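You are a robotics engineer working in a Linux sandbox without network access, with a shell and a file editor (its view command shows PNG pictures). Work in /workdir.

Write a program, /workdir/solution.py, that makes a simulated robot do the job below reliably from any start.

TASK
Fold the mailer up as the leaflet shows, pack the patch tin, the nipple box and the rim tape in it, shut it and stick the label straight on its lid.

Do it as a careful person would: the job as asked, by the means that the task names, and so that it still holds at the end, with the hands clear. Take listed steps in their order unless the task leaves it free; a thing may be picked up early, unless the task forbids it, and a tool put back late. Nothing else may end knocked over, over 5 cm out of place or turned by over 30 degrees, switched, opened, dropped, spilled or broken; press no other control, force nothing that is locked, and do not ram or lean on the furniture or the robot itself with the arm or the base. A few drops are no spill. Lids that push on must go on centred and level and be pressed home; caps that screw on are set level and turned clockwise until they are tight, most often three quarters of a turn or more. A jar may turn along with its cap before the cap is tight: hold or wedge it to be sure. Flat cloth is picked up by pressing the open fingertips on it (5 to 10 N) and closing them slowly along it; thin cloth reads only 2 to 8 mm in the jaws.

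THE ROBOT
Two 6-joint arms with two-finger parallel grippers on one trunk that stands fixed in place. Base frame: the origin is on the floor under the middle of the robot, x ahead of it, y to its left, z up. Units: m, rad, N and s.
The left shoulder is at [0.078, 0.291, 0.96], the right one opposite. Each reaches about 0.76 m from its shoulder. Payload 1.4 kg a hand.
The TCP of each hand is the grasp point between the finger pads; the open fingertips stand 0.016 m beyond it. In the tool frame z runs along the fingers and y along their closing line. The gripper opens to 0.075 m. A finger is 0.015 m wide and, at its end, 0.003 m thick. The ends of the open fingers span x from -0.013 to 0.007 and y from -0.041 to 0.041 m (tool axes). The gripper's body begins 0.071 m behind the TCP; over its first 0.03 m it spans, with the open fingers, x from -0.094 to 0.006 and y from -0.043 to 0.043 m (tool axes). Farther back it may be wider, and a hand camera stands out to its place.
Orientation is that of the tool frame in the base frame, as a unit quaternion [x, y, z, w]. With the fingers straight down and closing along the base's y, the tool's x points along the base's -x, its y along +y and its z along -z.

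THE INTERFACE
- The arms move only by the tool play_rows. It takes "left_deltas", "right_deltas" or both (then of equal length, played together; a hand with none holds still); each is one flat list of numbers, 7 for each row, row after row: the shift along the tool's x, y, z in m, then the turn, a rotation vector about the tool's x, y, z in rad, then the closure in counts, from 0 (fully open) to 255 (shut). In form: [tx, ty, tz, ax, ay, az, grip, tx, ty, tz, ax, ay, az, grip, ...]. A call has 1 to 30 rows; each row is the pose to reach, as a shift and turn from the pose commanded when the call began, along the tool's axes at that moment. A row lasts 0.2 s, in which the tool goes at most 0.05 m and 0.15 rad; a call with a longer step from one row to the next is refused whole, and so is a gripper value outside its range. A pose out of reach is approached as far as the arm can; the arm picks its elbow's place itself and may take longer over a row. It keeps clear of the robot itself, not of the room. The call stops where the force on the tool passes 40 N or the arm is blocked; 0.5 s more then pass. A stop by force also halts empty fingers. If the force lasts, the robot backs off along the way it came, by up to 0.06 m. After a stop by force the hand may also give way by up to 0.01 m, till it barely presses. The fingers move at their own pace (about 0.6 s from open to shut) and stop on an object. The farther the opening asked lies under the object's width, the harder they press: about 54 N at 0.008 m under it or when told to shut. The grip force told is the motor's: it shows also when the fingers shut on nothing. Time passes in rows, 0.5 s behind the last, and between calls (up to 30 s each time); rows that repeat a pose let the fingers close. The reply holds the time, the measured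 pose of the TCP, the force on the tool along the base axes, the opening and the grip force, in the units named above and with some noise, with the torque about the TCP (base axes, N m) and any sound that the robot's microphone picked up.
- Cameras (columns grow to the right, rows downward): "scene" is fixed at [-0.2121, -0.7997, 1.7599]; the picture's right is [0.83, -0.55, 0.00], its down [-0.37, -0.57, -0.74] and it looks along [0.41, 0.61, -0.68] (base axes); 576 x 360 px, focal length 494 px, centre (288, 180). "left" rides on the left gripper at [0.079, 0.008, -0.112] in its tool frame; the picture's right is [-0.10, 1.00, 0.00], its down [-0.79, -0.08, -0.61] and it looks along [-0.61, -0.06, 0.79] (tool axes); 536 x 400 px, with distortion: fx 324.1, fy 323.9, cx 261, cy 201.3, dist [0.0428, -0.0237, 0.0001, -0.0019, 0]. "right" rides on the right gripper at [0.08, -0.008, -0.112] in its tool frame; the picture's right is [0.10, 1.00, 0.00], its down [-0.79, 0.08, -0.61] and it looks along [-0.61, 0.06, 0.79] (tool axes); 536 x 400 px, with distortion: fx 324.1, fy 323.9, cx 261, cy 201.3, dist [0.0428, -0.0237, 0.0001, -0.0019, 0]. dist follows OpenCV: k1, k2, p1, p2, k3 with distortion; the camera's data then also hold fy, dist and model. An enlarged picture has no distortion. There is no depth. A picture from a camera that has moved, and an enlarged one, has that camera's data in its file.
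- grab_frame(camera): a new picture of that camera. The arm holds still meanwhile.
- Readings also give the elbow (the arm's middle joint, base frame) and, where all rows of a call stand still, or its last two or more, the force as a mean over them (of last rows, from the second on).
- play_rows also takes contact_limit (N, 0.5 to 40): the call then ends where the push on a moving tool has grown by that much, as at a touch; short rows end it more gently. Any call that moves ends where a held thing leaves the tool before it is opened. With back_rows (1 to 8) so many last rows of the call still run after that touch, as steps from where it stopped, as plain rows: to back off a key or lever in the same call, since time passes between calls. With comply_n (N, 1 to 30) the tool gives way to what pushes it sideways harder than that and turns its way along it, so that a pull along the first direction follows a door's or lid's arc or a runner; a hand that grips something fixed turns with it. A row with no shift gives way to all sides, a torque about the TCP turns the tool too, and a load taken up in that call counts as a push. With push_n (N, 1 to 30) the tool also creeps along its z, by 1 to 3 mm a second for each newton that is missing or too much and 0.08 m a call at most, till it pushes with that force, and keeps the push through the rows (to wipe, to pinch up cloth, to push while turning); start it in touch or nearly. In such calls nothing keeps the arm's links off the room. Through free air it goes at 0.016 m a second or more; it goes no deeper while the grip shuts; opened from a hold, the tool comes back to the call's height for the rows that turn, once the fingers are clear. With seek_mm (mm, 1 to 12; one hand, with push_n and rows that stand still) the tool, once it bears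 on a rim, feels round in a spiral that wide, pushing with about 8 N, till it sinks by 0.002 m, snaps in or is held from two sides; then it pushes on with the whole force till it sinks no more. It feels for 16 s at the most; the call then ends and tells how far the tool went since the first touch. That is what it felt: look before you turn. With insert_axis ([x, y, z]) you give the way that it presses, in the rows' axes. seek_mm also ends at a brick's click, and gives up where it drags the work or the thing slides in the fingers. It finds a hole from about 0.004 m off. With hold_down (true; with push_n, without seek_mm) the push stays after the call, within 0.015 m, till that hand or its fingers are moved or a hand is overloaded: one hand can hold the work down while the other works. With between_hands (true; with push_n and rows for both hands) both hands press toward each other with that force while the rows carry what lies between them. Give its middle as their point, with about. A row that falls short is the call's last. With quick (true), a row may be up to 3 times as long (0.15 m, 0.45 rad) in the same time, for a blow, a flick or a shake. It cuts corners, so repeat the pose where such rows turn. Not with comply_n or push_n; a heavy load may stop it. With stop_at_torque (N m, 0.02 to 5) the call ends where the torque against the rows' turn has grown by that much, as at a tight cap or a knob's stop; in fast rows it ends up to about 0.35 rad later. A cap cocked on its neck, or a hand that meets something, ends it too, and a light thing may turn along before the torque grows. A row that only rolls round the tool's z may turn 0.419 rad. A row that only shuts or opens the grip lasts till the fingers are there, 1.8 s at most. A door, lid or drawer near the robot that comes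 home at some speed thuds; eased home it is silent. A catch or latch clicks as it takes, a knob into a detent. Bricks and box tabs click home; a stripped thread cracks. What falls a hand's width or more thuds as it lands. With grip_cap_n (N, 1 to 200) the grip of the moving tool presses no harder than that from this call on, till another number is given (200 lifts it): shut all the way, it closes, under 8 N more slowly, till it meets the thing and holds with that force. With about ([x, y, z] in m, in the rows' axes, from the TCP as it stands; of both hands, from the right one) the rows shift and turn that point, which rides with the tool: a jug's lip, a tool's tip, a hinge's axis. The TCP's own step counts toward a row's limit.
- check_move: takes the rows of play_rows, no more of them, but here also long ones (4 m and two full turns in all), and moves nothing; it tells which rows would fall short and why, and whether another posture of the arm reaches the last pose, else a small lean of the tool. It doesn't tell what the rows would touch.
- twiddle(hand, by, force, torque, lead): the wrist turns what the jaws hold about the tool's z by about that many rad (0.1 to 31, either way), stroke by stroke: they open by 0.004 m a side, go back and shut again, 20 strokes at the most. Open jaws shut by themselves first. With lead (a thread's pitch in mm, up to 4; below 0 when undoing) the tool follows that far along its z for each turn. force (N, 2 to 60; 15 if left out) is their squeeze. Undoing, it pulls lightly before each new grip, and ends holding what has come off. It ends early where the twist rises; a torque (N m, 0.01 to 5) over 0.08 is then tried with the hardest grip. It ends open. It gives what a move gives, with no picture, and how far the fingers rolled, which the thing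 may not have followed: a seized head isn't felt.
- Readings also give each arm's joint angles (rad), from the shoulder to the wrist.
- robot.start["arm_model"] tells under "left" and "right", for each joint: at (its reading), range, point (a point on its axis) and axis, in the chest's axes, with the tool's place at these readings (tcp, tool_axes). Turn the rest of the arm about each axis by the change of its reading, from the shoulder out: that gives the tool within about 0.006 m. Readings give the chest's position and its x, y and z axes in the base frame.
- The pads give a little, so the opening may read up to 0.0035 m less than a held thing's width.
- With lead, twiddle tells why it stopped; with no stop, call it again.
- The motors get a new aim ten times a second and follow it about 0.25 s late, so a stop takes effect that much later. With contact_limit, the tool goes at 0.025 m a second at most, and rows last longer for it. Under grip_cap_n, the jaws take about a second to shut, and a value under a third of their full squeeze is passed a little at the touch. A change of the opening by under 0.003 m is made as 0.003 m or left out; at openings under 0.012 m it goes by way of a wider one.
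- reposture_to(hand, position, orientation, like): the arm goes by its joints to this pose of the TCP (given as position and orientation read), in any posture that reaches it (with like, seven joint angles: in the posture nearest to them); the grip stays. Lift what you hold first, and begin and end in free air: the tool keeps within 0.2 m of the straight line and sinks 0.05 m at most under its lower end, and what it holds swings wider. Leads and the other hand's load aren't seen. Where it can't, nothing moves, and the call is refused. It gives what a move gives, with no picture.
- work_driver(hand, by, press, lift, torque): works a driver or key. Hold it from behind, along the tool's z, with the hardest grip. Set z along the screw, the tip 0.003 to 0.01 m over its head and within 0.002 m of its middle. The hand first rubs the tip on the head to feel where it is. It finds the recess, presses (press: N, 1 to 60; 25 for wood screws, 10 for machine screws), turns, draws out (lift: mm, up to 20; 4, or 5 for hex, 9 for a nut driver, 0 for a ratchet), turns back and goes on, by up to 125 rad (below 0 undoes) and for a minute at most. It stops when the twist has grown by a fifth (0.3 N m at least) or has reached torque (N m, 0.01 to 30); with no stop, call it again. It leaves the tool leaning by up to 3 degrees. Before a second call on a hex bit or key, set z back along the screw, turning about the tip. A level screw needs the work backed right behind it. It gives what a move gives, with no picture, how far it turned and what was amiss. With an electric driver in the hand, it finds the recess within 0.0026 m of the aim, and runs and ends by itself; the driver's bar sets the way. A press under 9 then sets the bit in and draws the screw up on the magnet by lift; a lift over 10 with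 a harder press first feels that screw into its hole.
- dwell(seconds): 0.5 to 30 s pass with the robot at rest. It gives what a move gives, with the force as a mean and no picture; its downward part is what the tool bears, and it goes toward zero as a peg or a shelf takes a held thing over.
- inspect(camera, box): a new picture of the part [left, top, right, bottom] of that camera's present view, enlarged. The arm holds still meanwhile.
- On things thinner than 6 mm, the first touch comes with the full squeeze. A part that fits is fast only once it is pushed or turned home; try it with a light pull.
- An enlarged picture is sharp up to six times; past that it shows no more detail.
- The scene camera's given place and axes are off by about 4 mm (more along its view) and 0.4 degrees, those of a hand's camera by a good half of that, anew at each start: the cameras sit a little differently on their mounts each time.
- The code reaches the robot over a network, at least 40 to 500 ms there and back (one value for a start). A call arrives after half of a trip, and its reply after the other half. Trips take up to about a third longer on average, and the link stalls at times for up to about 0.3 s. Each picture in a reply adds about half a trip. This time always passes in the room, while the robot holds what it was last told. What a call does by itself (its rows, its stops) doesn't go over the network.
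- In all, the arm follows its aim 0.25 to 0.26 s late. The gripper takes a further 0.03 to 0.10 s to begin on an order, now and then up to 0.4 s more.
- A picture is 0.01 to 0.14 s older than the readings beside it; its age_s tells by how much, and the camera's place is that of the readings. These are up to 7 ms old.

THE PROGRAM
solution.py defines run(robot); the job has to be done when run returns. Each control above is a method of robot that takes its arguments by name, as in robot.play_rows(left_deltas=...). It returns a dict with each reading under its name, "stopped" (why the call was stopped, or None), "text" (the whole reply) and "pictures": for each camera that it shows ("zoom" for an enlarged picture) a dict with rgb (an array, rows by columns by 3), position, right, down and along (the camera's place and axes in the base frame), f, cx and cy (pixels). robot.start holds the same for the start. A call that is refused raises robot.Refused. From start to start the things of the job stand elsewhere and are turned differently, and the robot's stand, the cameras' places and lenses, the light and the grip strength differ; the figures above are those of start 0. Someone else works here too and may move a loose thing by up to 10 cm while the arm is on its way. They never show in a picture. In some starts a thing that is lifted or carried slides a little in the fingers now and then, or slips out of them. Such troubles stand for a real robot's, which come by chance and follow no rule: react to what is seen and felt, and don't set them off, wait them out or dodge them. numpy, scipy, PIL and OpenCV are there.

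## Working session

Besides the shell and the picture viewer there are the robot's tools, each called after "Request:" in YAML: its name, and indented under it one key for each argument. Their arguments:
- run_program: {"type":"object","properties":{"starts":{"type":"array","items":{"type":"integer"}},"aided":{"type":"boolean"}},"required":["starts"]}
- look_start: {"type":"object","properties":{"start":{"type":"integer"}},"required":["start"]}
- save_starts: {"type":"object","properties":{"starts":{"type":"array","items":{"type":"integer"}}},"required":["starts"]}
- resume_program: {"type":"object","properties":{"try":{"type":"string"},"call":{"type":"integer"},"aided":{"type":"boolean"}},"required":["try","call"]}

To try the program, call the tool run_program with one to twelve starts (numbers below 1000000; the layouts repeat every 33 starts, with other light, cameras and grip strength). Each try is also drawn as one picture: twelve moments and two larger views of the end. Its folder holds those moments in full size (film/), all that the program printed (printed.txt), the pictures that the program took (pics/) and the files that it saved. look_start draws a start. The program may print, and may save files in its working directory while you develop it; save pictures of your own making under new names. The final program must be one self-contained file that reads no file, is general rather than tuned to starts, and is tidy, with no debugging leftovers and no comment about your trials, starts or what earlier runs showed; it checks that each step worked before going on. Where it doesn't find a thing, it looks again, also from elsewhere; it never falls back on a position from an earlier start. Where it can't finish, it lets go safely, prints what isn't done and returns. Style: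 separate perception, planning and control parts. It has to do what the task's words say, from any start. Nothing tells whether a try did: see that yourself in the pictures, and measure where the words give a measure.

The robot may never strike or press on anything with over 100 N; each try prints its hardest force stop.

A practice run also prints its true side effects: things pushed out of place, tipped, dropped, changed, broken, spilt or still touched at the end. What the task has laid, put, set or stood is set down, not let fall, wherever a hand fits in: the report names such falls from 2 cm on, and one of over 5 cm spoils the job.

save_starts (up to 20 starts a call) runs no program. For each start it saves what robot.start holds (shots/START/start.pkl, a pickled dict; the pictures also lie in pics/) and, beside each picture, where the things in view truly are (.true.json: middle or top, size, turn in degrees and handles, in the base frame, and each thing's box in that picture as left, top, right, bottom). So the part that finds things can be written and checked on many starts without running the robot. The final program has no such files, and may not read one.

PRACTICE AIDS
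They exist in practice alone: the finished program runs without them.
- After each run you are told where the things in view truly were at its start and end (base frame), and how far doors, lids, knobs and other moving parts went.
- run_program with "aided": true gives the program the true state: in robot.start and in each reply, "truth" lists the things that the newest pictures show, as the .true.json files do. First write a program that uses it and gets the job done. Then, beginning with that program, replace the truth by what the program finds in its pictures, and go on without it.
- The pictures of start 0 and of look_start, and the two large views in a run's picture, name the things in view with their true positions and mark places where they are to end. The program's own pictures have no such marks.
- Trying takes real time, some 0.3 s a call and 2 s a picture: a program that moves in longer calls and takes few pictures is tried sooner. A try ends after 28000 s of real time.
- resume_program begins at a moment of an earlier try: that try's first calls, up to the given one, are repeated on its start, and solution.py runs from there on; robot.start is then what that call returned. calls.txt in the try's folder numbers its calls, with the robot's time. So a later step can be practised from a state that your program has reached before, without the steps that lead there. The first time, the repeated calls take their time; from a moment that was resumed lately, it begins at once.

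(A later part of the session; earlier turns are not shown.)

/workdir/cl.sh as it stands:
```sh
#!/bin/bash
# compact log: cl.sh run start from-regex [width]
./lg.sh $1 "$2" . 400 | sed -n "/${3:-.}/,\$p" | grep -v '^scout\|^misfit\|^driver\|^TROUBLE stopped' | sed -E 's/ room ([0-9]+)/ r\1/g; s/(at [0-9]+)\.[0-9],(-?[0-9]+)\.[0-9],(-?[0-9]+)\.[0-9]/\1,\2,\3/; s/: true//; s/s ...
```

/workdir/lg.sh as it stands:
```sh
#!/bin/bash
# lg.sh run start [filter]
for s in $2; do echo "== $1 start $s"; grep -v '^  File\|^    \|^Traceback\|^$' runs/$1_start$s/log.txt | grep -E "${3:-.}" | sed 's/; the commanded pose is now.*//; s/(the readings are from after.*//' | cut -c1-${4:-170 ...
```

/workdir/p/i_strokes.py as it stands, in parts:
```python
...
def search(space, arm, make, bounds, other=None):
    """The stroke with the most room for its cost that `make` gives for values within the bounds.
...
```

View /workdir/v/a.png

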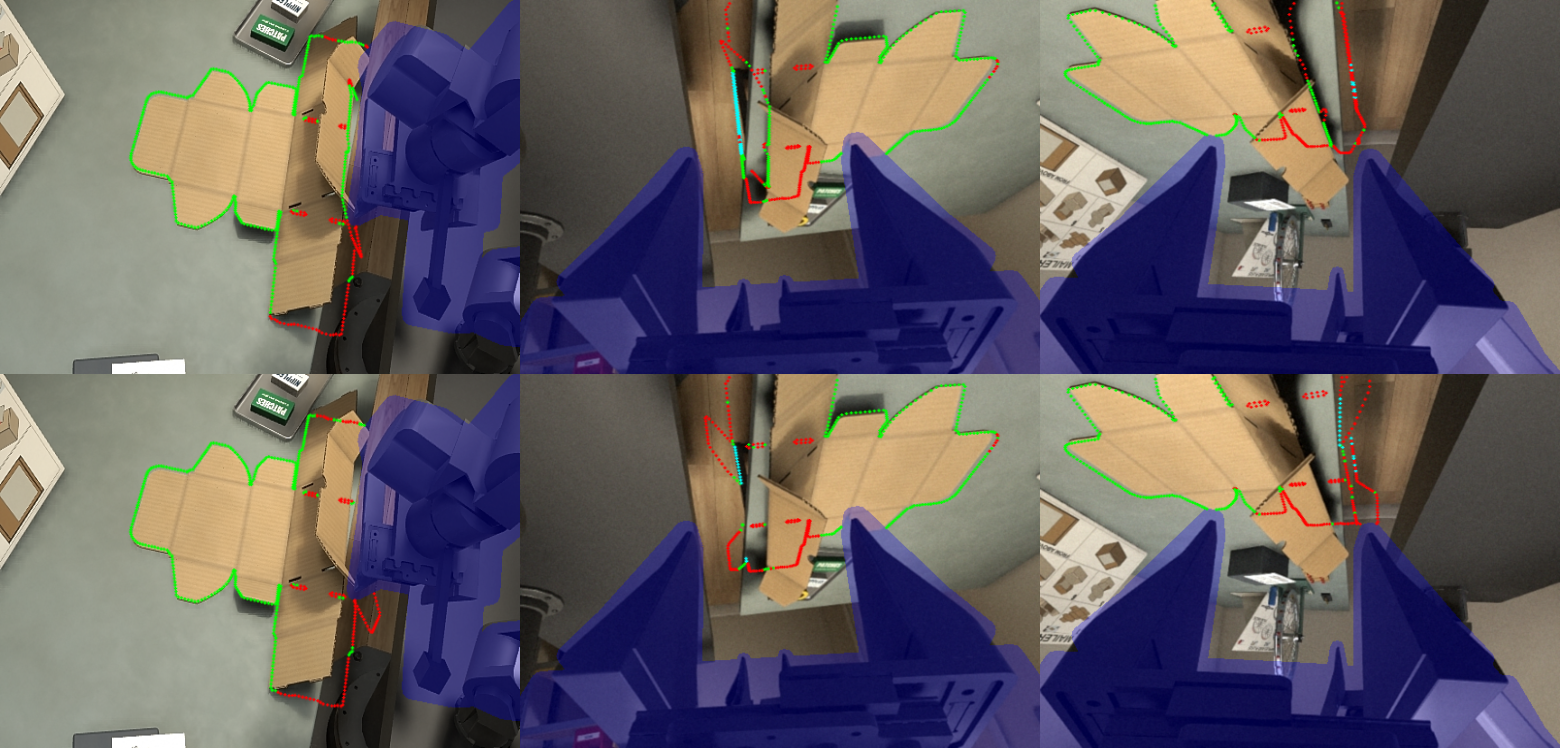

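```bash
cd /workdir && sed -n 250,651p p/i_strokes.py
```

```text
    add("home", face(shape, 0.061), 90, 0.012, shape)
    add("clear", (-0.02, 0.088), 90, 0.03, shape)
    for stage, height in (("top", 0.088), ("top", 0.074), ("out", 0.12)):
        add(stage, (-0.007, height), 90, 0.0, shape)
    return strokes


def crimps(mailer, name, z, slant, flip, angle=160):
    """The open jaws come from the side, behind a wing. One finger pushes it forward and over, till the other stands
    behind the lid; then they close the wing on the lid as far as the angle."""
    C, strokes = mailer.crease(name), Strokes([name, "lid", "flap"], np.abs(z) * 0.1)
    for fold in [mailer[name] - 12] + [fold for fold in (60, 82, 104, 124, 143, angle) if fold > mailer[name]]:
        x, y = outer_face(mailer.bent({name: fold}), C, name, 0.043)
        opening = y + CARD / 2 + np.interp(fold, (40, 104, 130), (0.025, 0.007, 0))
        T = C @ prod(x, y, 0, opening / 2 + 0.003 * (fold < 90), z, slant, flip)
        if not strokes.stations:
            strokes.add("in", T @ shift(z=-0.04), opening, mailer)
        strokes.add("over", T, opening, mailer.bent({name: max(fold, mailer[name])}))
    strokes.add("out", T @ shift(z=-0.085), 0.058, mailer.bent({name: sprung(angle) - 3}))
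    return strokes


def tucks(mailer, z, slant, flip):
    """One fingertip leads the creased flap down and the lid with it, till the other comes to bear on the lid. Together they
    take the flap in behind the front wall. Then the first lets go and the second pushes the lid shut."""
    C, strokes = mailer.crease("lid"), Strokes(["lid", "flap"], np.abs(z) * 0.2 + np.abs(slant) * 0.0002)
    for lid, flap, tilt in ((-30, 0, 0), (12, 68, 0), (20, 84, 0), (27, 100, -3), (33, 118, -5), (49, 120, 11), (65, 119, 27)):
        shape = mailer.bent({"lid": max(lid, min(mailer["lid"], 86 - 0.45 * flap)), "flap": max(flap, mailer["flap"])})
        corner, normal = outer_face(shape, C, "flap", 0.04), vec(-sind(shape["lid"]), cosd(shape["lid"]))
        tilt += max(0, shape["lid"] - max(lid, 30))
        opening = min(0.06, (normal @ corner + CARD / 2) / cosd(shape["lid"] - tilt) + 0.0006 * (110 - flap))
        T = C @ prod(*corner, tilt, opening / 2, z, slant, flip)
        if not flap:
            strokes.add("in", shift(z=0.045) @ T, opening, mailer)
        strokes.add("over" if flap < 100 else "pinch", T, opening, shape)
    reach = (corner + opening * vec(sind(tilt), -cosd(tilt))) @ vec(cosd(lid), sind(lid))
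    for lid, flap, tilt, opening in ((67, 104, 14, 0.054), (70, 102, 5, 0.068), (80, 96, 0, 0.068), (90, 90, 0, 0.068)):
        shape = mailer.bent({"lid": lid, "flap": flap})
        T = C @ prod(*outer_face(shape, C, "lid", reach), tilt, -opening / 2, z, slant, flip)
        strokes.add("shut", T, opening, shape)
    strokes.add("out", shift(z=0.04) @ T, opening, shape)
    return strokes


def backstops(mailer, z, *leans):
    """The shut fingers stand behind the back wall, so that the mailer cannot slide away."""
    F, R, strokes = mailer.frame("back"), tilted(mailer, *leans), Strokes(["back"], 0.2 * np.abs(z))
    T, _ = against(F, PANELS["back"].shape, pose(place(F, vec(0.035, 0, z)) - R @ TIP, R))
    strokes.add("in", pose(-0.02 * F[:3, 1]) @ T, 0.0, mailer)
    strokes.add("there", T, 0.0, mailer)
    return strokes


def carries(mailer, spare, goal, spins, spin, along, slant, lean, tilt):
    """The jaws take a spare across its sides, turned by one of the `spins` from its x, and set it down at the goal, where they
    close along x and the hand leans toward -y. They may lean aside as they take it, and tilt it on an edge as they set it down."""
    spin = spin if spare.round else np.array(spins)[(spin / 360 * len(spins)).astype(int) % len(spins)]
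    width = np.where(spin % 180 == 0, *spare.size[:2])
    R = axes(vec(0, sind(slant), -cosd(slant)), -EY)
    height = 0.004 + 0.0055 * sind(slant) + width / 2 * np.abs(sind(lean))
    grip, wide = shift(z=height) @ pose(vec(0, along, 0) - R @ TIP, R), min(OPEN, spare.size[1 if spins == (90, 270) else 0] + 0.018)
    pick = spare.T @ turn(EZ, spin) @ shift(z=height) @ turn(EY, lean) @ shift(z=-height) @ grip
    edge = shift(np.sign(tilt) * width / 2)
    down = goal @ edge @ turn(EY, tilt) @ inv(edge) @ grip
    nudge, rise = pose(spare.nudge * goal[:3, 1]), shift(z=0.095)
    strokes = Strokes([None], 0.0003 * np.abs(lean) + 0.00015 * np.abs(tilt) + 0.2 * np.abs(along) + 0.0003 * (slant - 35).clip(0))
    for stage, T, opening in (("in", shift(z=0.045) @ pick, wide), ("pick", pick, wide), ("lift", rise @ pick, width.max()),
                              ("above", pose(-0.04 * goal[:3, 1]) @ rise @ down, width.max()), ("down", rise @ nudge @ down, width.max()),
                              ("down", shift(z=0.05) @ nudge @ down, width.max()), ("down", shift(z=0.004) @ nudge @ down, width.max()),
                              ("set", down, width.max() + 0.005), ("out", rise @ down, width.max() + 0.005)):
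        strokes.add(stage, T, opening, mailer)
    return strokes


def labellings(mailer, label, side, way, across, deep, flip, tilt, roll, laid_tilt, laid_roll):
    """The jaws take a corner of the label that stands out over the feeder's lip and peel it off across its width.
    They lay it on the lid, far edge first, and keep the corner raised."""
    grip, goal = label_grip(side, way, across, deep, flip), label_place(mailer)
    depth = np.minimum(across / sind(way).clip(0.01), deep / cosd(way).clip(0.01))
    strokes = Strokes([None], 0.6 * (0.014 - depth).clip(0) + 0.00005 * (tilt + roll + laid_roll) + 0.00015 * laid_tilt)
    T = label @ bent_corner(side, roll, tilt) @ grip
    under = place(inv(label) @ T, TIP)[:, 2] - 0.02 * cosd(tilt) * cosd(roll)
    strokes.cost = strokes.cost + (under + 0.004).clip(0)
    strokes.add("in", pose(-0.03 * grip[:, :3, 2] @ label[:3, :3].T) @ T, 0.04, mailer)
    for opening in (0.04, 0.02, 0.0):
        strokes.add("take", T, opening, mailer)
    for share, rise in ((0.5, 0.001), (1, 0.003), (1, 0.04), (1, 0.08)):
        strokes.add("peel", shift(z=rise) @ label @ bent_corner(side, roll + share * (32 - roll).clip(0), tilt) @ grip, 0.0, mailer)
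    for rows, rise in ((2, 0.05), (2, 0.012), (2, 0), (1, 0), (0, 0)):
        corner = bent_corner(side, laid_roll, laid_tilt)
        far = rows * vec(-side * THIRD[0], THIRD[1], 0)
        T = shift(z=rise) @ goal @ pose(far - place(pose(R=corner[:, :3, :3]), far)) @ corner @ grip
        strokes.add("above" if rise else "lay", T, 0.0, mailer)
    strokes.add("open", T, 0.008, mailer)
    strokes.add("out", T @ shift(z=-0.035), 0.008, mailer)
    return strokes


def taps(mailer, label, spots, opening, way, slant, flip):
    """Both fingertips come down on the label on the lid, either side of each of these spots on it."""
    strokes = Strokes(["lid", "flap", "front", "back"] + [(part, side) for part in ("wing", "top", "inner", "outer") for side in SIDES], np.abs(slant) * 0.0002)
    for x, y in spots:
        T = label @ shift(x, y) @ turn(EZ, way) @ turn(EX, 90) @ prod(0, 0, 90, 0, 0, slant, flip)
        strokes.add("in", shift(z=0.02) @ T, opening, mailer)
        strokes.add("down", T, opening, mailer)
    return strokes


def grips(mailer, wall, shapes, z, slant, flip):
    """The jaws take the front wall or a finished side wall from above and keep it through the shapes."""
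    single = wall == "front"
    touched = [wall] if single else [(part, wall[1]) for part in ("outer", "top", "inner", "front ear", "back ear")]
    strokes = Strokes(touched, np.abs(slant) * 0.0001 + ((np.abs(z) < 0.028) if single else (np.abs(z) > 0.04)))
    grip = shift(y=0 if single else PANELS["top", 1].length / 2) @ clasp(0.048, z, slant, flip)
    strokes.add("in", mailer.frame(wall) @ shift(0.04) @ grip, 0.036, mailer)
    strokes.add("over", mailer.frame(wall) @ grip, 0.036, mailer)
    for shape in shapes:
        strokes.add("there", shape.frame(wall) @ grip, 0.01, shape)
    strokes.add("out", shape.frame(wall) @ shift(0.04) @ grip, 0.036, shape)
    return strokes


def presses(shapes, x, y, way, slant, flip, opening=0.07):
    """Both open fingertips come down on card that lies flat, either side of (x, y), and stay on it through the shapes."""
    lying = [name for name in PANELS if all(abs(shape[crease]) < 3 for shape in shapes for crease in lineage(name))]
    spot = shift(x, y, CARD / 2) @ turn(EZ, way)
    soles = apply(spot, grid((-0.045, -0.033, 0.033, 0.045), (-0.012, 0.012), [0]).T)
    borne = np.any([inside(PANELS[name].shape, apply(inv(PANELS[name].flat), soles)[..., [0, 2]]) for name in lying], 0).all(1)
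    local = spot @ turn(EX, 90) @ prod(0, 0, 90, 0, 0, slant, flip)
    strokes = Strokes(["base"], ~borne + 0.03 * np.hypot(x, y) + np.abs(slant) * 0.0002)
    strokes.add("in", shift(z=0.04) @ shapes[0].T @ local, opening, shapes[0])
    for shape in shapes:
        strokes.add("there", shape.T @ local, opening, shape)
    return strokes


def holds(shapes, line, x, y, *rest):
    """Presses that keep the mailer in place; the nearer to the line of a push (a point and a way), the better."""
    strokes = presses(shapes, x, y, *rest)
    if line:
        strokes.cost = strokes.cost + 0.1 * np.abs(np.cross(vec(x, y, 0) - line[0], line[1])[:, 2])
    return strokes


class Slide:
    """Plans how the mailer slides over the table between the things. A place is (x, y, heading)."""

    def __init__(self, mailer, space):
        self.things, self.tray = cKDTree(space.fixed()), space.tray
        self.shape = thinned(mailer.bent({}, np.eye(4)).points(), 0.02)
        self.start, self.height = np.r_[mailer.T[:2, 3], heading(mailer.T)], mailer.T[2, 3]
        self.nearest = space.front + (0.045 if mailer["front"] > 60 else 0.06)

    def poses(self, places):
        return shift(places[..., 0], places[..., 1], self.height) @ turn(EZ, places[..., 2])

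    def lack(self, places, points, wanted=0.02):
        """How much clearance points in the mailer's frame lack at each place."""
        return (wanted - self.things.query(apply(self.poses(places), points), distance_upper_bound=wanted)[0].min(-1, initial=1)).clip(0)

    def intrusion(self, places):
        """By how much the mailer would push the tray aside at each place."""
        low = apply(inv(self.tray) @ self.poses(places), self.shape[self.shape[:, 2] < 0.015])
        return (TRAY / 2 - np.abs(low[..., :2])).min(-1).max(-1).clip(0)

    def crowding(self, places):
        return self.lack(places, self.shape) + self.intrusion(places) / 2

    def places(self, wish, hands):
        """Free places that differ well, the nearest to the wish first; `hands` are the points that the hands pass at the wished one."""
        places = wish + grid(np.arange(-3, 8) * 0.015, np.arange(-10, 11) * 0.02, np.arange(-7, 8) * 4).T
        places, hands = places[places[:, 0] > self.nearest], apply(inv(self.poses(wish)), hands[hands[:, 2] < self.height + 0.13])
        cost = (((places - wish) / [0.02, 0.04, 8]) ** 2).sum(1) + (self.crowding(places) / 0.006) ** 4
        places, chosen = places[np.argsort(cost + (self.lack(places, hands) / 0.004) ** 2)], []
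        while len(places) and len(chosen) < 40:
            chosen.append(places[0])
            places = places[norm((places - places[0]) / [0.018, 0.035, 7]) > 1 + len(chosen) / 40]
        return chosen

    def way(self, goal):
        """Poses from the start to the goal."""
        vias = (self.start + goal) / 2 + grid(np.arange(-3, 4) * 0.02, np.arange(-4, 5) * 0.02, np.arange(-2, 3) * 12).T
        ways = np.concatenate([np.linspace(self.start, vias, 6, False, axis=1), np.linspace(vias, goal, 7, axis=1)], 1)
        length = norm(np.diff(ways, axis=1) * [1, 1, 0.004]).sum(1)
        return self.poses(ways[np.argmin(length + 1000 * (self.crowding(ways) ** 2).mean(1) + (vias[:, 0] < self.nearest))])


def first(results):
    return next((result for result in results if result), None)


FLIP = (-1, 1)
BACK_EARS, FRONT_EARS = ([(name, -side) for side in SIDES] for name in ("back ear", "front ear"))


class Planner:
    """Finds a stroke for each piece of work on a given mailer; None where there is none."""

    def __init__(self, space, arms):
        self.space, self.arms, self.need = space, arms, 0.004

    def own(self, name):
        """The arm on a side panel's side, or both for a panel in the middle."""
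        return self.arms if isinstance(name, str) else [arm for arm in self.arms if arm.sign == -name[1]]

    def alone(self, makers, bounds, arms=None, other=None):
        found = [search(self.space, arm, make, bounds, other) for make in makers for arm in arms or self.arms]
        return max((stroke for stroke in found if stroke.room > self.need), key=lambda stroke: stroke.worth, default=None)

    def with_hold(self, makers, bounds, arms, pushes=False):
        """A stroke, and in its `hold` a press by the other hand that keeps the mailer in place meanwhile."""
        found = []
        for stroke in filter(None, (self.alone(makers, bounds, [arm]) for arm in arms)):
            tips = place(inv(stroke.shapes[0].T) @ stroke.poses, TIP)
            line = (tips[2], unit((tips[2] - tips[1]) * [1, 1, 0])) if pushes else None
            stroke.hold = self.alone([partial(holds, stroke.shapes[::3], line)], [(-0.19, 0.19), (-0.06, 0.12), (0, 180), (-45, 45), FLIP],
                                     [arm for arm in self.arms if arm is not stroke.arm], stroke.swept())
            found += [stroke] if stroke.hold else []
        return max(found, key=lambda stroke: stroke.worth + stroke.hold.worth, default=None)

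    def shove(self, mailer, way):
        return self.alone([partial(presses, [mailer.bent({}, T) for T in way])], [(-0.04, 0.04), (-0.015, 0.015), (0, 180), (-45, 45), FLIP])

    def pinch(self, mailer, name):
        half = 0.065 if name == "front" else 0.008 if kind(name) == "inner" else 0.012
        return first(self.alone([partial(pinches, mailer, name, lift)], [(-half, half), (-most, most), FLIP], self.own(name))
                     for most, lift in ((10, 55), (10, 45), (13, 45)))

    def front_sweep(self, mailer):
        return self.with_hold([partial(sweeps, course(mailer, {"front": 134}, {"front": 158}), "front", (0.06, 0.052, 0.054))],
                              [(-0.06, 0.06), (-25, 25), (-35, 0), (-180, 180), (0, 0), (-10, 25), (0, 0)], self.arms, True)

    def leads(self, mailer, name, ways):
        """Each way is an angle ahead and the changes there and back."""
        makers = []
        for ahead, there, back in ways:
            shapes = course(mailer.bent({name: mailer[name] + ahead}), *there)
            makers.append(partial(turnings, mailer, name, ahead, shapes, course(shapes[-1], *back)))
        return self.alone(makers, [(0, 1), (-100, 100), FLIP], self.own(name))

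    def carry(self, mailer, way, angle=90):
        """Slides the mailer along by its front wall, which it holds at this angle."""
        shapes = [mailer.bent({"front": angle}, T) for T in way]
        return self.alone([partial(turnings, mailer, "front", 0, shapes, shapes[-1:])], [(0, 1), (-45, 45), FLIP])

    def square_front(self, mailer):
        return self.carry(mailer, [mailer.T], 92 if mailer["front"] < 91 else 89)

    def back_lift(self, mailer, ear):
        """Leads the back wall up by its ear."""
        return first(self.leads(mailer, ear, [(20, [{"back": top, ear: last}], [{"back": 0.5 * top - 3}]) for last in (35, 55)])
                     for top in (100, 90, 80, 70) if 0.5 * top > mailer["back"] + 7)

    def back_fold(self, mailer, ear, tops=(148, 122, 108)):
        """Leads the back wall on, as far past upright as may be; its ear is bent straight so that it passes over the side panel."""
        def ways(top):
            there = [{"back": 95, ear: 5}, {"back": top, ear: 50 - 0.47 * top}]
            return [(ahead, there, [{"back": sprung(top) - 3, ear: 0}]) for ahead in (-min(20, mailer[ear]), 0)]

        return first(self.leads(mailer, ear, ways(top)) for top in tops if sprung(top) > mailer["back"] + 15)

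    def back_raise(self, mailer, ear):
        return (mailer["back"] > 28 and self.back_fold(mailer, ear)) or self.back_lift(mailer, ear)

    def front_start(self, mailer):
        """The pinch of the front wall, if the sweep can follow it."""
        return self.front_sweep(mailer.bent({"front": 25})) and self.pinch(mailer, "front")

    def back_start(self, mailer):
        """The pinch of a back ear by which the back wall can then be raised and folded."""
        return first(self.back_fold(mailer.bent({"back": 42, ear: 29}), ear, [148]) and self.back_lift(mailer.bent({ear: 21}), ear)
                     and self.pinch(mailer, ear) for ear in BACK_EARS)

    def ear_sweep(self, mailer, ear):
        low = min(PANELS[ear].low, PANELS[ear].high, key=lambda z: place(mailer.frame(ear), z * EZ)[2])
        shapes, side = course(mailer, {ear: 65}, {ear: 145, PANELS[ear].parent: 89}), ear[1]
        return self.with_hold([partial(sweeps, shapes, ear, (0.04, 0.036, 0.042), foot=low + np.sign(low) * 0.0035)],
                              [(0, 0), sorted((0, 50 * side)), (-45, 30), (-180, 180), sorted((-45 * side, 20 * side)), (-50, 30), (-90, 90)],
                              self.own(ear))

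    def side_stroke(self, mailer, side, whole, wall, shapes):
        makers = [partial(rolls, shapes[0], side, whole, low) for low in (44, 52)]
        return self.paired(partial(self.alone, makers, [(-0.03, 0.03), (-40, 40), FLIP], self.own(("outer", side))),
                           partial(self.wall_hold, mailer, wall, -side, shapes))

    def side_lift(self, mailer, side):
        """Under an upright wall's ear a lying side panel would stick, so the other hand holds the front wall leaning out."""
        start = mailer.bent({"front": 82})
        return self.side_stroke(mailer, side, False, "front", [start, tipped(start, side), mailer.bent({"front": 92, **rolled(side, 90, 76)})])

    def side_roll(self, mailer, side):
        """A side wall's top only comes down over the ears if front and back wall are upright, so the other hand
        holds the finished side wall or else the back wall, which the lid weighs down."""
        wall = ("outer", -side) if mailer["inner", -side] > 80 else "back"
        start = mailer.bent({wall: 91} | ({("back ear", -side): 94} if wall == "back" else {}))
        return self.side_stroke(mailer, side, True, wall, [start, start, start.bent(rolled(side, 90, 180))])

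    def wall_hold(self, mailer, wall, side, shapes, other=None):
        """A hold on a wall by the hand at this side; it takes the back wall by its ear."""
        ear = "back ear", side
        make, bounds = ((partial(turnings, mailer, ear, 0, shapes, shapes[-1:]), [(0, 1), (-130, 130), FLIP]) if wall == "back" else
                        (partial(grips, mailer, wall, shapes), [(-0.07, 0.07), (-45, 45), FLIP]))
        return self.alone([make], bounds, self.own(ear), other)

    @staticmethod
    def paired(work, hold):
        """A stroke and its hold, each found with the other in mind."""
        found = []
        for holding in (hold(), None):
            stroke = work(holding and holding.swept("there"))
            if stroke:
                stroke.hold = hold(stroke.swept())
                found += [stroke] if stroke.hold else []
        return max(found, key=lambda stroke: stroke.worth + stroke.hold.worth, default=None)

    def braced(self, mailer, work, arm):
        """The stroke that `work` finds for an arm, while the other hand holds the finished box by a wall."""
        helper, = (other for other in self.arms if other is not arm)
        walls = [partial(grips, mailer, wall, [mailer.bent({wall: 90})]) for wall in ("front", ("outer", -helper.sign))]
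        return self.paired(partial(work, [arm]), partial(self.alone, walls, [(-0.07, 0.07), (-50, 50), FLIP], [helper]))

    def wing_fold(self, mailer, wing):
        shapes = course(mailer, {wing: 96})
        make = partial(turnings, mailer, wing, 0, shapes, course(shapes[-1], {wing: 52}))
        return self.braced(mailer, partial(self.alone, [make], [(0, 1), (-100, 100), FLIP]), *self.own(wing))

    def crimp(self, mailer, wing):
        work = partial(self.alone, [partial(crimps, mailer, wing)], [(-0.015, 0.015), (-60, 60), FLIP])
        return self.braced(mailer, work, *self.own(wing))

    def flap_fold(self, mailer):
        """The lid is leaned back meanwhile, so that the wrist can follow."""
        shapes = course(mailer, {"flap": 106, "lid": -20})
        make = partial(turnings, mailer, "flap", 0, shapes, course(shapes[-1], {"flap": 58, "lid": 0}))
        return first(self.braced(mailer, partial(self.alone, [make], [(0, 1), (-75, 75), FLIP]), arm) for arm in self.arms)

    def tuck(self, mailer):
        """A lid that has stayed half shut gives the rear finger no hold, so then the other hand backs the mailer."""
        work = partial(self.alone, [partial(tucks, mailer)], [(-0.03, 0.03), (-35, 35), FLIP])
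        hold = partial(self.alone, [partial(backstops, mailer)], [(-0.025, 0.025), (-65, 65), (10, 50), (-180, 180)])
        if mailer["lid"] < 25:
            return work()
        return first(self.paired(partial(work, [arm]), partial(hold, [helper])) for arm, helper in itertools.permutations(self.arms))

    def last_tuck(self, mailer, label):
        """The tuck, if the label can be put on after it."""
        stroke = self.tuck(mailer)
        return stroke and self.labelling(mailer.bent(SHUT), label) and stroke

    def without(self, *names):
        """A planner that does not mind these things."""
        space = Space(self.space.table)
        space.things = {name: points for name, points in self.space.things.items() if name not in names}
        planner = Planner(space, self.arms)
        planner.need = self.need
        return planner

    def move_spare(self, mailer, spare, goal, spins):
        bounds = [(0, 360), (0, 0) if spare.round else (-0.008, 0.008), (0, 55), (-12, 12), (-13, 13)]
        arms = [arm for arm in self.arms if arm.sign * spare.T[1, 3] > -0.15]
        return self.without(spare.name).alone([partial(carries, mailer, spare, goal, spins)], bounds, arms)

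    def pack(self, mailer, spare):
        """The lid gives way easily, so the hand may graze it."""
        return self.move_spare(mailer.bent({"lid": mailer["lid"] - 7}), spare, mailer.T @ spare.slot, (spare.spin, spare.spin + 180))

    def turn_spare(self, mailer, spare, later):
        """Sets a spare down on a free spot from which it can be packed once the mailer is at the later place."""
        foot = min((arm.linkage.foot for arm in self.arms), key=lambda foot: norm(foot - spare.T[:3, 3]))
        things = cKDTree(np.vstack([self.without(spare.name).space.fixed(), mailer.points(), later.points()])[:, :2])
        spots = grid(np.arange(0.27, 0.5, 0.015), np.arange(-0.48, 0.49, 0.015), [spare.T[2, 3]]).T
        spots = thinned(spots[things.query(spots[:, :2])[0] > 0.05], 0.06)
        for spot in spots[np.argsort(np.abs(norm((spots - foot)[:, :2]) - 0.34) + 0.3 * norm(spots - spare.T[:3, 3]))[:6]]:
            for angle in (0, 35, -35, 70, -70):
                moved_spare = copy.copy(spare)
                moved_spare.T = pose(spot, axes(EZ, spot - foot)) @ turn(EZ, angle + 90 - spare.spin)
                stroke = self.pack(later, moved_spare) and first(
                    self.move_spare(mailer, spare, moved_spare.T @ turn(EZ, spin), (spin % 180, spin % 180 + 180)) for spin in (90, 270, 0, 180))
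                if stroke:
                    return stroke
        raise NoRoom(f"the hands cannot get at the {spare.name}")

    def labelling(self, mailer, label):
        """Taking and laying the label; its hold is the other hand's press on the laid label's far side."""
        bounds = [(0, 90), (0.011, 0.02), (0.006, 0.016), FLIP, (0, 50), (0, 40), (0, 55), (0, 40)]
        close = self.without()
        close.space.things["feeder"] = feeder_points(label)
        for side in (-1, 1):
            stroke = close.alone([partial(labellings, mailer, label, side)], bounds)
            if stroke:
                make = partial(taps, mailer, label_place(mailer), [(-side * THIRD[0], 0)], 0.012)
                helper = [arm for arm in self.arms if arm is not stroke.arm]
                stroke.side, stroke.hold = side, self.alone([make], [(50, 130), (-50, 50), FLIP], helper, stroke.swept("open", "out"))
                if stroke.hold:
                    stroke.grip = bent_corner(side, 0, 0) @ label_grip(side, *stroke.values[:4])
                    return stroke
        return None

    def rubbing(self, mailer, label):
        """Taps all over the laid label, from its middle row outward."""
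        spots = grid(np.array([0, 1, -1]) * THIRD[1], np.array(SIDES) * THIRD[0] / 2).T[:, ::-1]
        return self.alone([partial(taps, mailer, label, spots, 0.03)], [(0, 0), (-50, 50), FLIP])
```

```bash
cd /workdir && ./cl.sh 097 33 . 130 | grep -v 'held thing\|pressed\|above\|closed\|locate\|still\| wait ' | head -90; tail -22 runs/097_start33/log.txt | cut -c1-200
```

```text
== 097 start 33
[61] t=134 s1: at 390,165,23 0.91 
== raise_front
pinch left front [0.04,0.165,0.48] r16 
 [70] pinched 3 l tip [-40.1 -96.7 -1.5] aim-at [ 2.1 -3.9 -4.3] F [ 0.7 -1.1 14.1] w 67.9 sq 8
[81] t=170 s3: at 388,165,23 front=20 0.87 
sweep right front [-0.05,25,-13,-3,0.0,3,0.0] r17 | left base [0.056,0.118,62,-7,0.805] r15 
[116] t=257 s5: at 389,165,23 front=89 feR=-16 feL=-19 0.86 
== raise_back
lead left front [0.807,9,0.589] r32 at 330,70,4 
[161] t=353 s6: at 331,73,4 front=91 feR=-19 feL=-21 0.87 
pinch left beL [-0.012,-10,-0.31] r5 
 [169] pinched 3 l tip [-115.2 75.2 -1.3] aim-at [-5.6 -8.5 -6.8] F [-0.8 -0.4 19.7] w 49.9 sq 5
[179] t=391 s8: at 331,74,4 front=91 feR=-19 feL=-21 beL=27 0.86 
lead left beL [0.726,17,-0.296] r13 
[197] t=431 s10: at 335,65,5 front=90 back=37 lid=3 feR=-19 feL=-20 beL=29 0.79 
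lead left beL [0.626,28,-0.508] r7 
 [204] row 13 (left hand): F 40 N 
 [204] STOP l tip [-99.2 31.6 45.2] aim-at [-6.3 43.9 -1. ] F [ 0.4 -0.9 2.9] w 2.0 sq 53
 [204] STOP r tip [211.6 -72.1 195.6] aim-at [ 0.2 -0.4 0.9] F [0.2 0.2 0.5] w 74.5 sq 0
 [205] STOP front=88 back=83 feL=-19 beL=63 at 313,74,-1 
[212] t=459 s12: at 308,44,10 front=87 back=39 feR=-17 feL=-18 beL=32 0.79 
lead left beL [0.661,57,0.71] r7 
[231] t=508 s14: at 310,41,10 front=88 back=67 feR=-17 feL=-20 0.82 
lead right beR [0.283,-56,-0.659] r14 
[253] t=561 s16: at 314,47,8 front=86 back=84 feR=-20 feL=-19 0.77 
== turn_ears_in
sweep left beL [0.0,-37,-34,-51,7,5,19] r9 | right base [0.102,-0.01,82,45,0.722] r7 
[270] t=605 s18: at 313,47,8 front=87 back=82 lid=-4 flap=5 feR=-18 beR=-11 feL=-19 beL=90 0.78 
lead left front [0.26,31,0.286] r23 at 340,20,-20 
[287] t=636 s19: at 344,19,-19 front=89 back=81 lid=-4 flap=8 feR=-18 feL=-18 beL=91 0.79 WRONG flap=0 beL=85
sweep right beR [0.0,38,-9,-132,-27,-31,3] r5 | left base [-0.174,-0.001,146,-27,-0.083] r16 
[305] t=677 s21: at 345,18,-19 front=89 back=80 lid=-5 flap=7 feR=-19 beR=81 feL=-18 beL=91 0.77 WRONG flap=0
sweep left feL [0.0,-48,4,-79,-10,-25,3] r8 | right base [0.026,-0.01,0.0,19,0.641] r14 
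[323] t=720 s23: at 346,18,-19 front=87 back=81 lid=-5 flap=7 feR=-18 beR=80 feL=83 beL=91 0.74 WRONG flap=0
lead left front [0.79,-13,0.972] r24 at 370,0,-8 
[341] t=751 s24: at 370,-0,-8 front=88 back=80 lid=-4 feR=-18 beR=83 feL=84 beL=90 0.77 
lead left front [0.79,15,0.733] r31 at 370,20,-12 
[361] t=786 s25: at 371,17,-12 front=88 back=79 lid=-3 feR=-18 beR=78 feL=82 beL=91 0.73 
lead left front [0.868,22,0.236] r17 at 370,40,-4 
[386] t=830 s26: at 369,37,-4 front=88 back=79 lid=-3 feR=-17 beR=84 feL=84 beL=90 0.76 
sweep right feR [0.0,32,-14,-158,13,-3,29] r7 | left base [-0.134,-0.006,86,0.182,0.457] r19 
[404] t=877 s28: at 369,37,-4 front=84 back=78 feR=86 beR=85 feL=85 beL=90 0.69 
== raise_sides
roll right iR [0.022,5,0.178] r16 | left front [0.062,3,1] r16 at 369,37,-4 
 [424] before front=82 feR=89 beR=89 oR=88 tR=63 iR=-14 feL=80 beL=85 at 366,53,-4 
 [434] let go front=90 back=77 feR=86 oR=46 tR=30 feL=80 beL=85 at 364,43,-3 
[442] t=942 s31: at 372,40,-4 front=89 back=78 feR=94 beR=84 oR=49 tR=15 iR=15 feL=86 beL=90 0.70 WRONG tR=30 feL=80
lead left front [0.752,-4,0.723] r38 at 365,0,-4 
[460] t=989 s32: at 368,2,-3 front=88 back=77 feR=97 beR=85 oR=49 tR=15 iR=15 feL=86 beL=89 0.65 WRONG tR=30 feR=85
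roll left iL [-0.026,-2,-0.228] r16 | right front [-0.057,-4,-0.555] r16 at 368,2,-3 
 [482] before front=86 feR=82 beR=82 oR=45 tR=30 feL=89 beL=89 oL=88 tL=49 at 363,-8,-1 
 [492] let go front=90 back=76 feR=86 beR=82 oR=44 tR=30 oL=45 tL=23 at 363,0,-3 
[499] t=1058 s35: at 371,-3,-4 front=88 back=77 feR=91 beR=85 oR=47 tR=14 iR=16 feL=92 beL=88 oL=47 tL=13 iL=13 0.66 WRONG tR=30 t
== roll_sides
lead left front [0.347,25,0.164] r35 
[516] t=1086 s36: at 374,-3,-3 front=88 back=77 feR=91 beR=85 oR=47 tR=14 iR=16 feL=91 beL=88 oL=47 tL=13 iL=13 0.66 WRONG tR=30 t
roll right iR [0.019,21,0.421] r11 | left beL [0.771,34,-0.808] r13 
 [538] before feR=90 beR=90 oR=90 tR=99 iR=53 feL=84 beL=96 oL=45 tL=23 at 363,3,-4 
 [543] TEXT heard: click,click
 [559] let go feR=90 tR=83 iR=96 feL=84 beL=86 oL=44 tL=23 at 370,-1,-0 
[566] t=1176 s39: at 379,-6,-1 front=86 back=91 feR=92 beR=85 oR=88 tR=85 iR=85 feL=88 beL=94 oL=46 tL=13 iL=12 0.62 WRONG tL=23 i
roll left iL [-0.02,-22,-0.459] r11 | right oR [0.02,31,0.385] r16 
 [591] before feR=90 beR=90 oR=90 tR=83 iR=97 feL=90 beL=90 oL=90 tL=99 iL=52 at 369,-3,-0 
 [595] TEXT heard: click,click
 [608] let go feR=90 beR=90 oR=90 tR=84 iR=96 feL=90 tL=83 iL=96 at 370,-2,-0 
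[615] t=1268 s42: at 379,-8,-1 front=87 back=92 feL=87 beL=94 oL=89 tL=87 iL=88 0.66 
== pack
transfer right None [262,0.0,41,4,-10] r12 
 [625] in beR=90 feL=90 beL=90 oL=90 tL=83 iL=96 at 369,-2,-0 
 [633] picked r tip [332.8 110.1 11.3] aim-at [-1. 0.5 -0.7] F [-0.5 -0. 2.1] w 51.9 sq 13
 [642] set r tip [24.8 26.2 15.1] aim-at [0.4 2. 1.1] F [-0.9 -0.5 0.5] w 51.9 sq 13
 [643] set front=89 back=90 feR=90 beR=90 oR=90 tR=84 iR=96 beL=90 iL=96 at 369,-2,-0 
[649] t=1327 s47: at 379,-7,-1 0.65 
transfer right None [212,0.0,15,3,-3] r8 
 [661] in feR=90 beR=90 oR=90 tR=84 iR=96 oL=90 tL=83 at 369,-2,-0 
 [670] picked r tip [260.5 108. 9.9] aim-at [-0.3 0.8 0.1] F [0.4 2.6 3.1] w 56.9 sq 11
 [679] set r tip [ 23.6 -23.9 9.8] aim-at [0.2 2.5 0.6] F [ 0.1 -0.1 1. ] w 56.9 sq 12
 [680] set front=89 back=90 feR=90 beR=90 oR=90 tR=84 iR=96 feL=90 oL=90 iL=96 at 369,-2,-0 
[686] t=1393 s53: at 379,-7,-1 0.65 
transfer right None [351,0.0,31,10,13] r11 
 [701] in back=90 feR=90 beR=90 oR=90 tR=84 iR=96 at 369,-2,-0 
 [709] picked r tip [187.4 98.4 12.5] aim-at [0.5 0.5 1.7] F [-1.5 -0.5 -0.6] w 42.5 sq 14
 [717] set r tip [-38.8 3.1 16.5] aim-at [-1.1 2.1 1.2] F [-0.7 0.3 -0.7] w 42.5 sq 13
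 [718] set front=89 back=90 oR=90 iR=96 feL=90 beL=90 oL=90 tL=83 iL=96 at 369,-2,-0 
[724] t=1462 s60: at 379,-7,-1 0.67 
== crease_lid
lead right wR [0.368,-37,0.368] r36 | left oL [-0.025,-21,-0.544] r16 
[752] t=1519 s62: at 378,-8,-1 wR=53 0.67 
crimp right wR [-0.008,-22,0.576] r16 | left front [0.053,13,0.398] r16 
locate label [370.7 485.8] -125 0.82
tuck left lid [-0.0, -15, 0.641] room 14  
  [927] stopped: stopped in row 3 (left hand): the held thing left the tool; the commanded pose is now the measured one
  [945] wait: true front=89 lid=91 flap=88 feR=90 wR=92 tR=84 feL=90 wL=91 tL=83 iL=96 at 375.4,167.1,1.7 
[951] t=1898 s73: at 387.4,159.8,0.7 lid=92 flap=84 wR=90 wL=89 0.64 
== stick_label
locate label [370.6 486.2] -125 0.82
peel left None [7, 0.014, 0.012, -0.549, 28, 14, 29, 36] room 7 | right lid [65, 15, 0.24] room 17 
still label [(array([10.4,  3.4]), 0.41), (array([-1.3, -4. ]), 0.06)]
   peeled true label [-348.6  -29.2  127.5] yaw -41.7 55 [0.807, 0.912]
anchor [-4.  -3.5 -0.6] 159 373
held [-0.2  4.7  0.   0.   0.  -1.5] 0.99
anchor [-3.9 -3.3 -0.6] 228 354
   laid true label [12.7 -9.6 90.5] yaw 1.3 6 [0.804, 0.84]
laid [6.  1.3 0.  0.  0.  1.9] 0.74
   released true label [ 9.7 -9.5 75.5] yaw 0.3 5 [0.802, 0.811]
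tap left lid [0.0, 0.015, 0.576] room 31  
[1035] t=2050 s81: at 387.9,159.7,0.4  0.54 
anchor [-2.2 -2.7  0.9] 188 242
   end true label [ 8.7 -9.9 72.5] yaw 0.6 2 [0.802, 0.806]
label [ 4.2  1.8  0.   0.   0.  -1.3] 0.76
== DONE
```

```bash
cd /workdir && ./cl.sh 097 47 '== shut' 200
```

```text
== shut
locate label [336.9 334.3] -65 0.79
tuck right lid [0.0,8,-0.56] r14 
 [958] wait front=89 lid=91 flap=88 feR=90 wR=89 tR=85 iR=95 feL=90 wL=91 tL=82 at 402,-119,-0 
[963] t=1512 s71: at 398,-119,-1 lid=92 flap=84 wR=91 wL=94 0.70 
== stick_label
locate label [337.1 333.7] -66 0.83
peel left None [71,0.016,0.006,-0.018,29,31,26,33] r9 | right lid [83,5,-0.029] r16 
still label [(array([ 3.4,-0.6]),0.69),(array([ 0.1,-7.3]),0.78)]
 [975] row 1 (left hand): F 43 N 
 [975] STOP l tip [-464.7 -121.8 89.6] aim-at [5.7 7.1 3.1] F [-8.9 -4.7 9.4] w 39.8 sq 0
 [975] STOP r tip [186.7 -48.8 233.5] aim-at [-0.6 -1.5 1.5] F [ 0.6 -0.3 -1.4] w 68.3 sq 0
 [976] STOP feR=90 beR=90 wR=89 oR=90 tR=85 iR=95 at 403,-119,-0 
[983] t=1540 s74: at 398,-119,-1 0.66 
locate label [337.1 333.7] -66 0.83
peel left None [70,0.013,0.006,-0.358,18,37,16,31] r8 | right lid [82,4,-0.922] r16 
still label [(array([ 3.4,-0.2]),0.66),(array([ 0.1,-7.2]),0.8)]
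 peeled true label [-447.8 -68.2 73.5] yaw 27.1 0 [0.804,0.806]
anchor [-1.4 -0. -0.7] 206 342
held [ 5.7 -16.2 0. 0. 0. 0.3] 0.35
TROUBLE the label is not in the hand
[1014] t=1585 s79: at 398,-119,-1 0.61 
locate label [338.1 332.5] -65 0.83
peel left None [72,0.015,0.006,-0.448,15,40,5,33] r6 | right lid [121,3,-0.129] r16 
still label [(array([ 3.4,-0.4]),0.7),(array([-0.2,-6.9]),0.79)]
 [1029] row 1 (left hand): F 49 N 
 [1029] STOP l tip [-460.5 -121.4 88.7] aim-at [ 9.6 12.5 4.6] F [-7.3 -4.9 9.4] w 39.3 sq 0
 [1029] STOP r tip [184.5 -45.3 234.9] aim-at [1.1 0.5 0. ] F [-0.4 -1. 0.2] w 75.0 sq 0
 [1030] STOP feR=90 tR=85 at 403,-119,-0 
[1037] t=1611 s82: at 398,-119,-1 0.62 
<run_path>.Trouble: the label does not get onto the lid (stopped in row 1 (left hand): F 49 N 
```

```bash
cd /workdir && ls runs/097_start47 | grep 's7[0-9]\|s8[0-9]' | tr '\n' ' '; ls runs/097_start47/pics | tail -42 | tr '\n' ' '; sed -n '968,980p;1022,1032p' runs/097_start47/calls.txt | cut -c1-200; cat p/e_rig.py
```

```text
s70_wait.png s71.pkl s71_look.look s71_look.png s72_locate.png s72_locate.view s73_STOP.png s74.pkl s74_look.look s74_look.png s75_locate.png s75_locate.view s76_peeled.png s77_peeled.png s78_laid.png s78_laid.view s79.pkl s79_look.look s79_look.png s80_locate.png s80_locate.view s81_STOP.png s82.pkl s82_look.look s82_look.png 920_zoom.json 920_zoom.png 930_zoom.json 930_zoom.png 931_left.json 931_left.png 932_right.json 932_right.png 942_zoom.json 942_zoom.png 943_left.json 943_left.png 944_right.json 944_right.png 954_zoom.json 954_zoom.png 955_left.json 955_left.png 956_right.json 956_right.png 958_zoom.json 958_zoom.png 959_left.json 959_left.png 960_right.json 960_right.png 971_zoom.json 971_zoom.png 983_zoom.json 983_zoom.png 984_left.json 984_left.png 985_right.json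 985_right.png 987_left.json 987_left.png 990_zoom.json 990_zoom.png 991_left.json 991_left.png 992_right.json 992_right.png 968 1527.6 s inspect
969 1527.7 s grab_frame
970 1527.8 s grab_frame
971 1529.0 s play_rows
972 1529.0 s grab_frame
973 1529.1 s inspect
974 1530.8 s play_rows
975 1531.8 s play_rows
976 1531.9 s inspect
977 1533.9 s play_rows
978 1538.1 s play_rows
979 1538.8 s reposture_to
980 1539.8 s play_rows
1022 1597.5 s grab_frame
1023 1598.9 s play_rows
1024 1598.9 s grab_frame
1025 1599.0 s inspect
1026 1600.7 s play_rows
1027 1601.5 s play_rows
1028 1602.4 s play_rows
1029 1603.2 s play_rows
1030 1603.4 s inspect
1031 1605.4 s play_rows
1032 1609.3 s play_rows

# ---------------------------------------------------------------- control

ROW = 0.2


class Rig:
    """Moves both arms along paths of true hand poses."""

    def __init__(self, robot):
        self.robot = robot
        self.left, self.right = self.arms = [Arm(side, robot.start) for side in ("left", "right")]
        self.clicks = 0

    def other(self, arm):
        return self.right if arm is self.left else self.left

    def take(self, reply):
        """Takes a reply's readings and sounds in."""
        for arm in self.arms:
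            arm.read(reply)
        self.clicks += sum(line.count("click") for line in reply["text"].splitlines() if line.startswith("heard:"))
        return reply

    @staticmethod
    def paced(arm, stations, speed, spin):
        """Rows of motor angles from the first station through the others, at an even pace."""
        q = np.vstack(stations)
        q = np.vstack([np.linspace(a, b, 1 + int(np.abs(b - a).max() / 0.04), endpoint=False) for a, b in zip(q, q[1:])] + [q[-1]])
        T = arm.linkage.forward(q)[0]
        distance, angle = gap(T[:-1], T[1:])
        cost = np.maximum.reduce([distance / speed, angle / spin, np.abs(np.diff(q, axis=0)).max(1) / 0.9, 0 * angle + 1e-6])
        clock = np.r_[0, np.cumsum(cost)]
        ticks = np.linspace(0, clock[-1], 1 + int(np.ceil(clock[-1] / ROW)))[1:]
        return np.stack([np.interp(ticks, clock, joint) for joint in q.T], 1)

    def play(self, arm, track, openings=None, **options):
        """Plays rows of motor angles. That card slips out of the jaws only matters where they are meant to be shut on it,
        and that a row falls short only where it is far from the end. A stop also ends the other hand's press."""
        track = np.asarray(track)
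        openings = np.clip(np.broadcast_to(arm.opening if openings is None else openings, len(track)), 0, OPEN)
        while len(track):
            q, opening = track[:30], openings[:30]
            steps = untwist(inv(arm.linkage.forward(arm.aim_q)[0]) @ arm.linkage.forward(q)[0])
            reply = self.take(self.robot.play_rows(**{arm.side + "_deltas": np.c_[steps, 255 * (1 - opening / OPEN)].ravel().tolist()}, **options))
            stopped, short = reply["stopped"], re.search(r"row (\d+):[^)]*short by", reply["text"])
            done = np.abs(q - arm.q).max(1).argmin() + 1 if stopped else int(short[1]) if short else len(q)
            arm.aim_q, arm.opening = arm.q if stopped or short else q[-1], float(opening[done - 1])
            arm.trail += list(q[:done]) if arm.trail else []
            if short and gap(arm.aim, arm.true(track[-1]))[0] > 0.015:
                raise Trouble(f"the {arm.side} hand falls short")
            if stopped:
                other = self.other(arm)
                named = other if f"({other.side} hand)" in stopped else arm
                touched, slid = "as was asked" in stopped, "left the tool" in stopped and named.opening > 0 and named.load is None
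                press, other.aim_q = other.aim_q, other.q
                if not (touched or slid):
                    raise Trouble(stopped.split(";")[0])
                self.play(other, self.paced(other, [other.aim_q, press], 0.06, 0.5))
            if short or (stopped and touched):
                return
            track, openings = track[done:], openings[done:]

    def realign(self, arm):
        """Rows count from the robot's own aim, which a stop leaves somewhere near; in free air this sets it exactly again."""
        T = arm.linkage.forward(arm.aim_q)[0]
        distance, angle = gap(arm.at, arm.aim)
        if distance > 0.0025 or angle > 0.015:
            with contextlib.suppress(self.robot.Refused):
                self.take(self.robot.reposture_to(hand=arm.side, position=T[:3, 3].tolist(), like=arm.angles,
                                                  orientation=Rotation.from_matrix(T[:3, :3]).as_quat().tolist()))

    def rows(self, arm, stations, speed=0.08, spin=0.6):
        """Rows that take the hand along straight lines through the poses."""
        T = np.concatenate([arm.aim[None], np.reshape(stations, (-1, 4, 4))])
        distance, angle = gap(T[:-1], T[1:])
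        counts = 1 + np.maximum(distance / 0.015, angle / 0.08).astype(int)
        q = arm.solve(np.concatenate([blend(a, b, np.arange(1, n + 1) / n) for a, b, n in zip(T, T[1:], counts)]))
        if arm.linkage.room(q[-1]) < -0.1 or arm.linkage.room(q).min() < -0.15:
            raise Trouble(f"the {arm.side} hand cannot reach {np.round(T[-1, :3, 3], 3)}")
        return self.paced(arm, [arm.aim_q, q], speed, spin)

    def move(self, arm, *stations, speed=0.08, spin=0.6, opening=None, **options):
        rows = self.rows(arm, np.concatenate([np.reshape(T, (-1, 4, 4)) for T in stations]), speed, spin)
        self.play(arm, rows, opening, **options)

    def trim(self, arm, T, within=0.001):
        """Makes up for what the soft joints leave between the hand and the pose; gives that allowance."""
        for _ in range(3):
            miss = arm.solve(T) - arm.q
            if norm(place(arm.at, TIP) - place(T, TIP)) < within and gap(arm.at, T)[1] < 0.02:
                break
            self.play(arm, [arm.aim_q + 0.8 * miss])
        return arm.aim @ inv(T)

    def bear(self, arm, stations, limit):
        """Goes through the poses in small steps, until the hand pushes with this force."""
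        for q in self.rows(arm, stations, 0.0075):
            if norm(arm.force) < limit:
                self.play(arm, [q])

    def swing(self, arm, legs, opening=None):
        """Goes by the joints along a route's legs, fast only on the middle one; the fingers move on that one too."""
        rows, openings, arm.trail = [arm.aim_q], [], [arm.aim_q]
        for leg, speed, width in zip(legs, (0.06, 0.2, 0.05), (None, opening, opening)):
            if np.abs(np.array(leg) - rows[-1]).max() > 1e-6 or leg is legs[1]:
                rows += list(self.paced(arm, [rows[-1], *leg], speed, 0.68))
                openings += [arm.opening if width is None else width] * (len(rows) - 1 - len(openings))
        self.play(arm, rows[1:], openings)
        if arm.load is None:
            arm.trail = []

    def retreat(self, arm, length=0.07):
        """Goes back by so much: the way it came if the hand is on a route or carries something, or else along its fingers."""
        if not arm.trail:
            return self.move(arm, arm.at, arm.at @ shift(z=-length), speed=0.05)
        way, arm.trail = np.array(arm.trail[::-1]), []
        far = np.flatnonzero(gap(arm.true(way), arm.at)[0] > length)
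        self.play(arm, self.paced(arm, [arm.aim_q, way[:far[0] + 1 if len(far) else None]], 0.06, 0.5))

    def grip(self, arm, opening, **options):
        self.play(arm, [arm.aim_q], opening, **options)

    def wait(self, seconds):
        self.take(self.robot.dwell(seconds=seconds))
```

```bash
cd /workdir && ls runs/097_start47/pics | sort -n | tail -60 | grep png | tr '\n' ' '; python3 - <<'E'
import cv2,numpy as np,glob,re
d='runs/097_start47/'
fs=sorted(glob.glob(d+'pics/*png'),key=lambda p:int(re.search(r'/(\d+)_[a-z]+.png',p)[1]))
ims=[d+'s72_locate.png',d+'s76_peeled.png',d+'s77_peeled.png',d+'s73_STOP.png']
ims+= [f for f in fs[-32:] if 0]
import json
t=[cv2.resize(cv2.imread(p),(520,380)) for p in ims]
cv2.imwrite('v/a.png',np.vstack([np.hstack(t[:2]),np.hstack(t[2:4])]))
E
```

```text
1027_left.png 1028_right.png 1030_left.png 1031_zoom.png 1034_zoom.png 1039_zoom.png 1040_left.png 1041_right.png 1043_left.png 1046_zoom.png 1047_left.png 1048_right.png 1051_left.png 1052_zoom.png 1060_zoom.png 1061_left.png 1066_right.png 1070_zoom.png 1071_left.png 1072_right.png 1074_left.png 1078_zoom.png 1079_left.png 1080_right.png 1083_left.png 1084_zoom.png 1089_zoom.png 1094_zoom.png 1095_left.png 1096_right.png 
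```

```bash
cd /workdir && python3 - <<'E'
import cv2,numpy as np
d='runs/097_start47/pics/'
ims=[d+n+'.png' for n in ('1027_left','1030_left','1031_zoom','1051_left','1060_zoom','1083_left')]
t=[cv2.resize(cv2.imread(p),(536,400)) for p in ims]
cv2.imwrite('v/a.png',np.vstack([np.hstack(t[:3]),np.hstack(t[3:])]))
E
```

```text
(no output)
```

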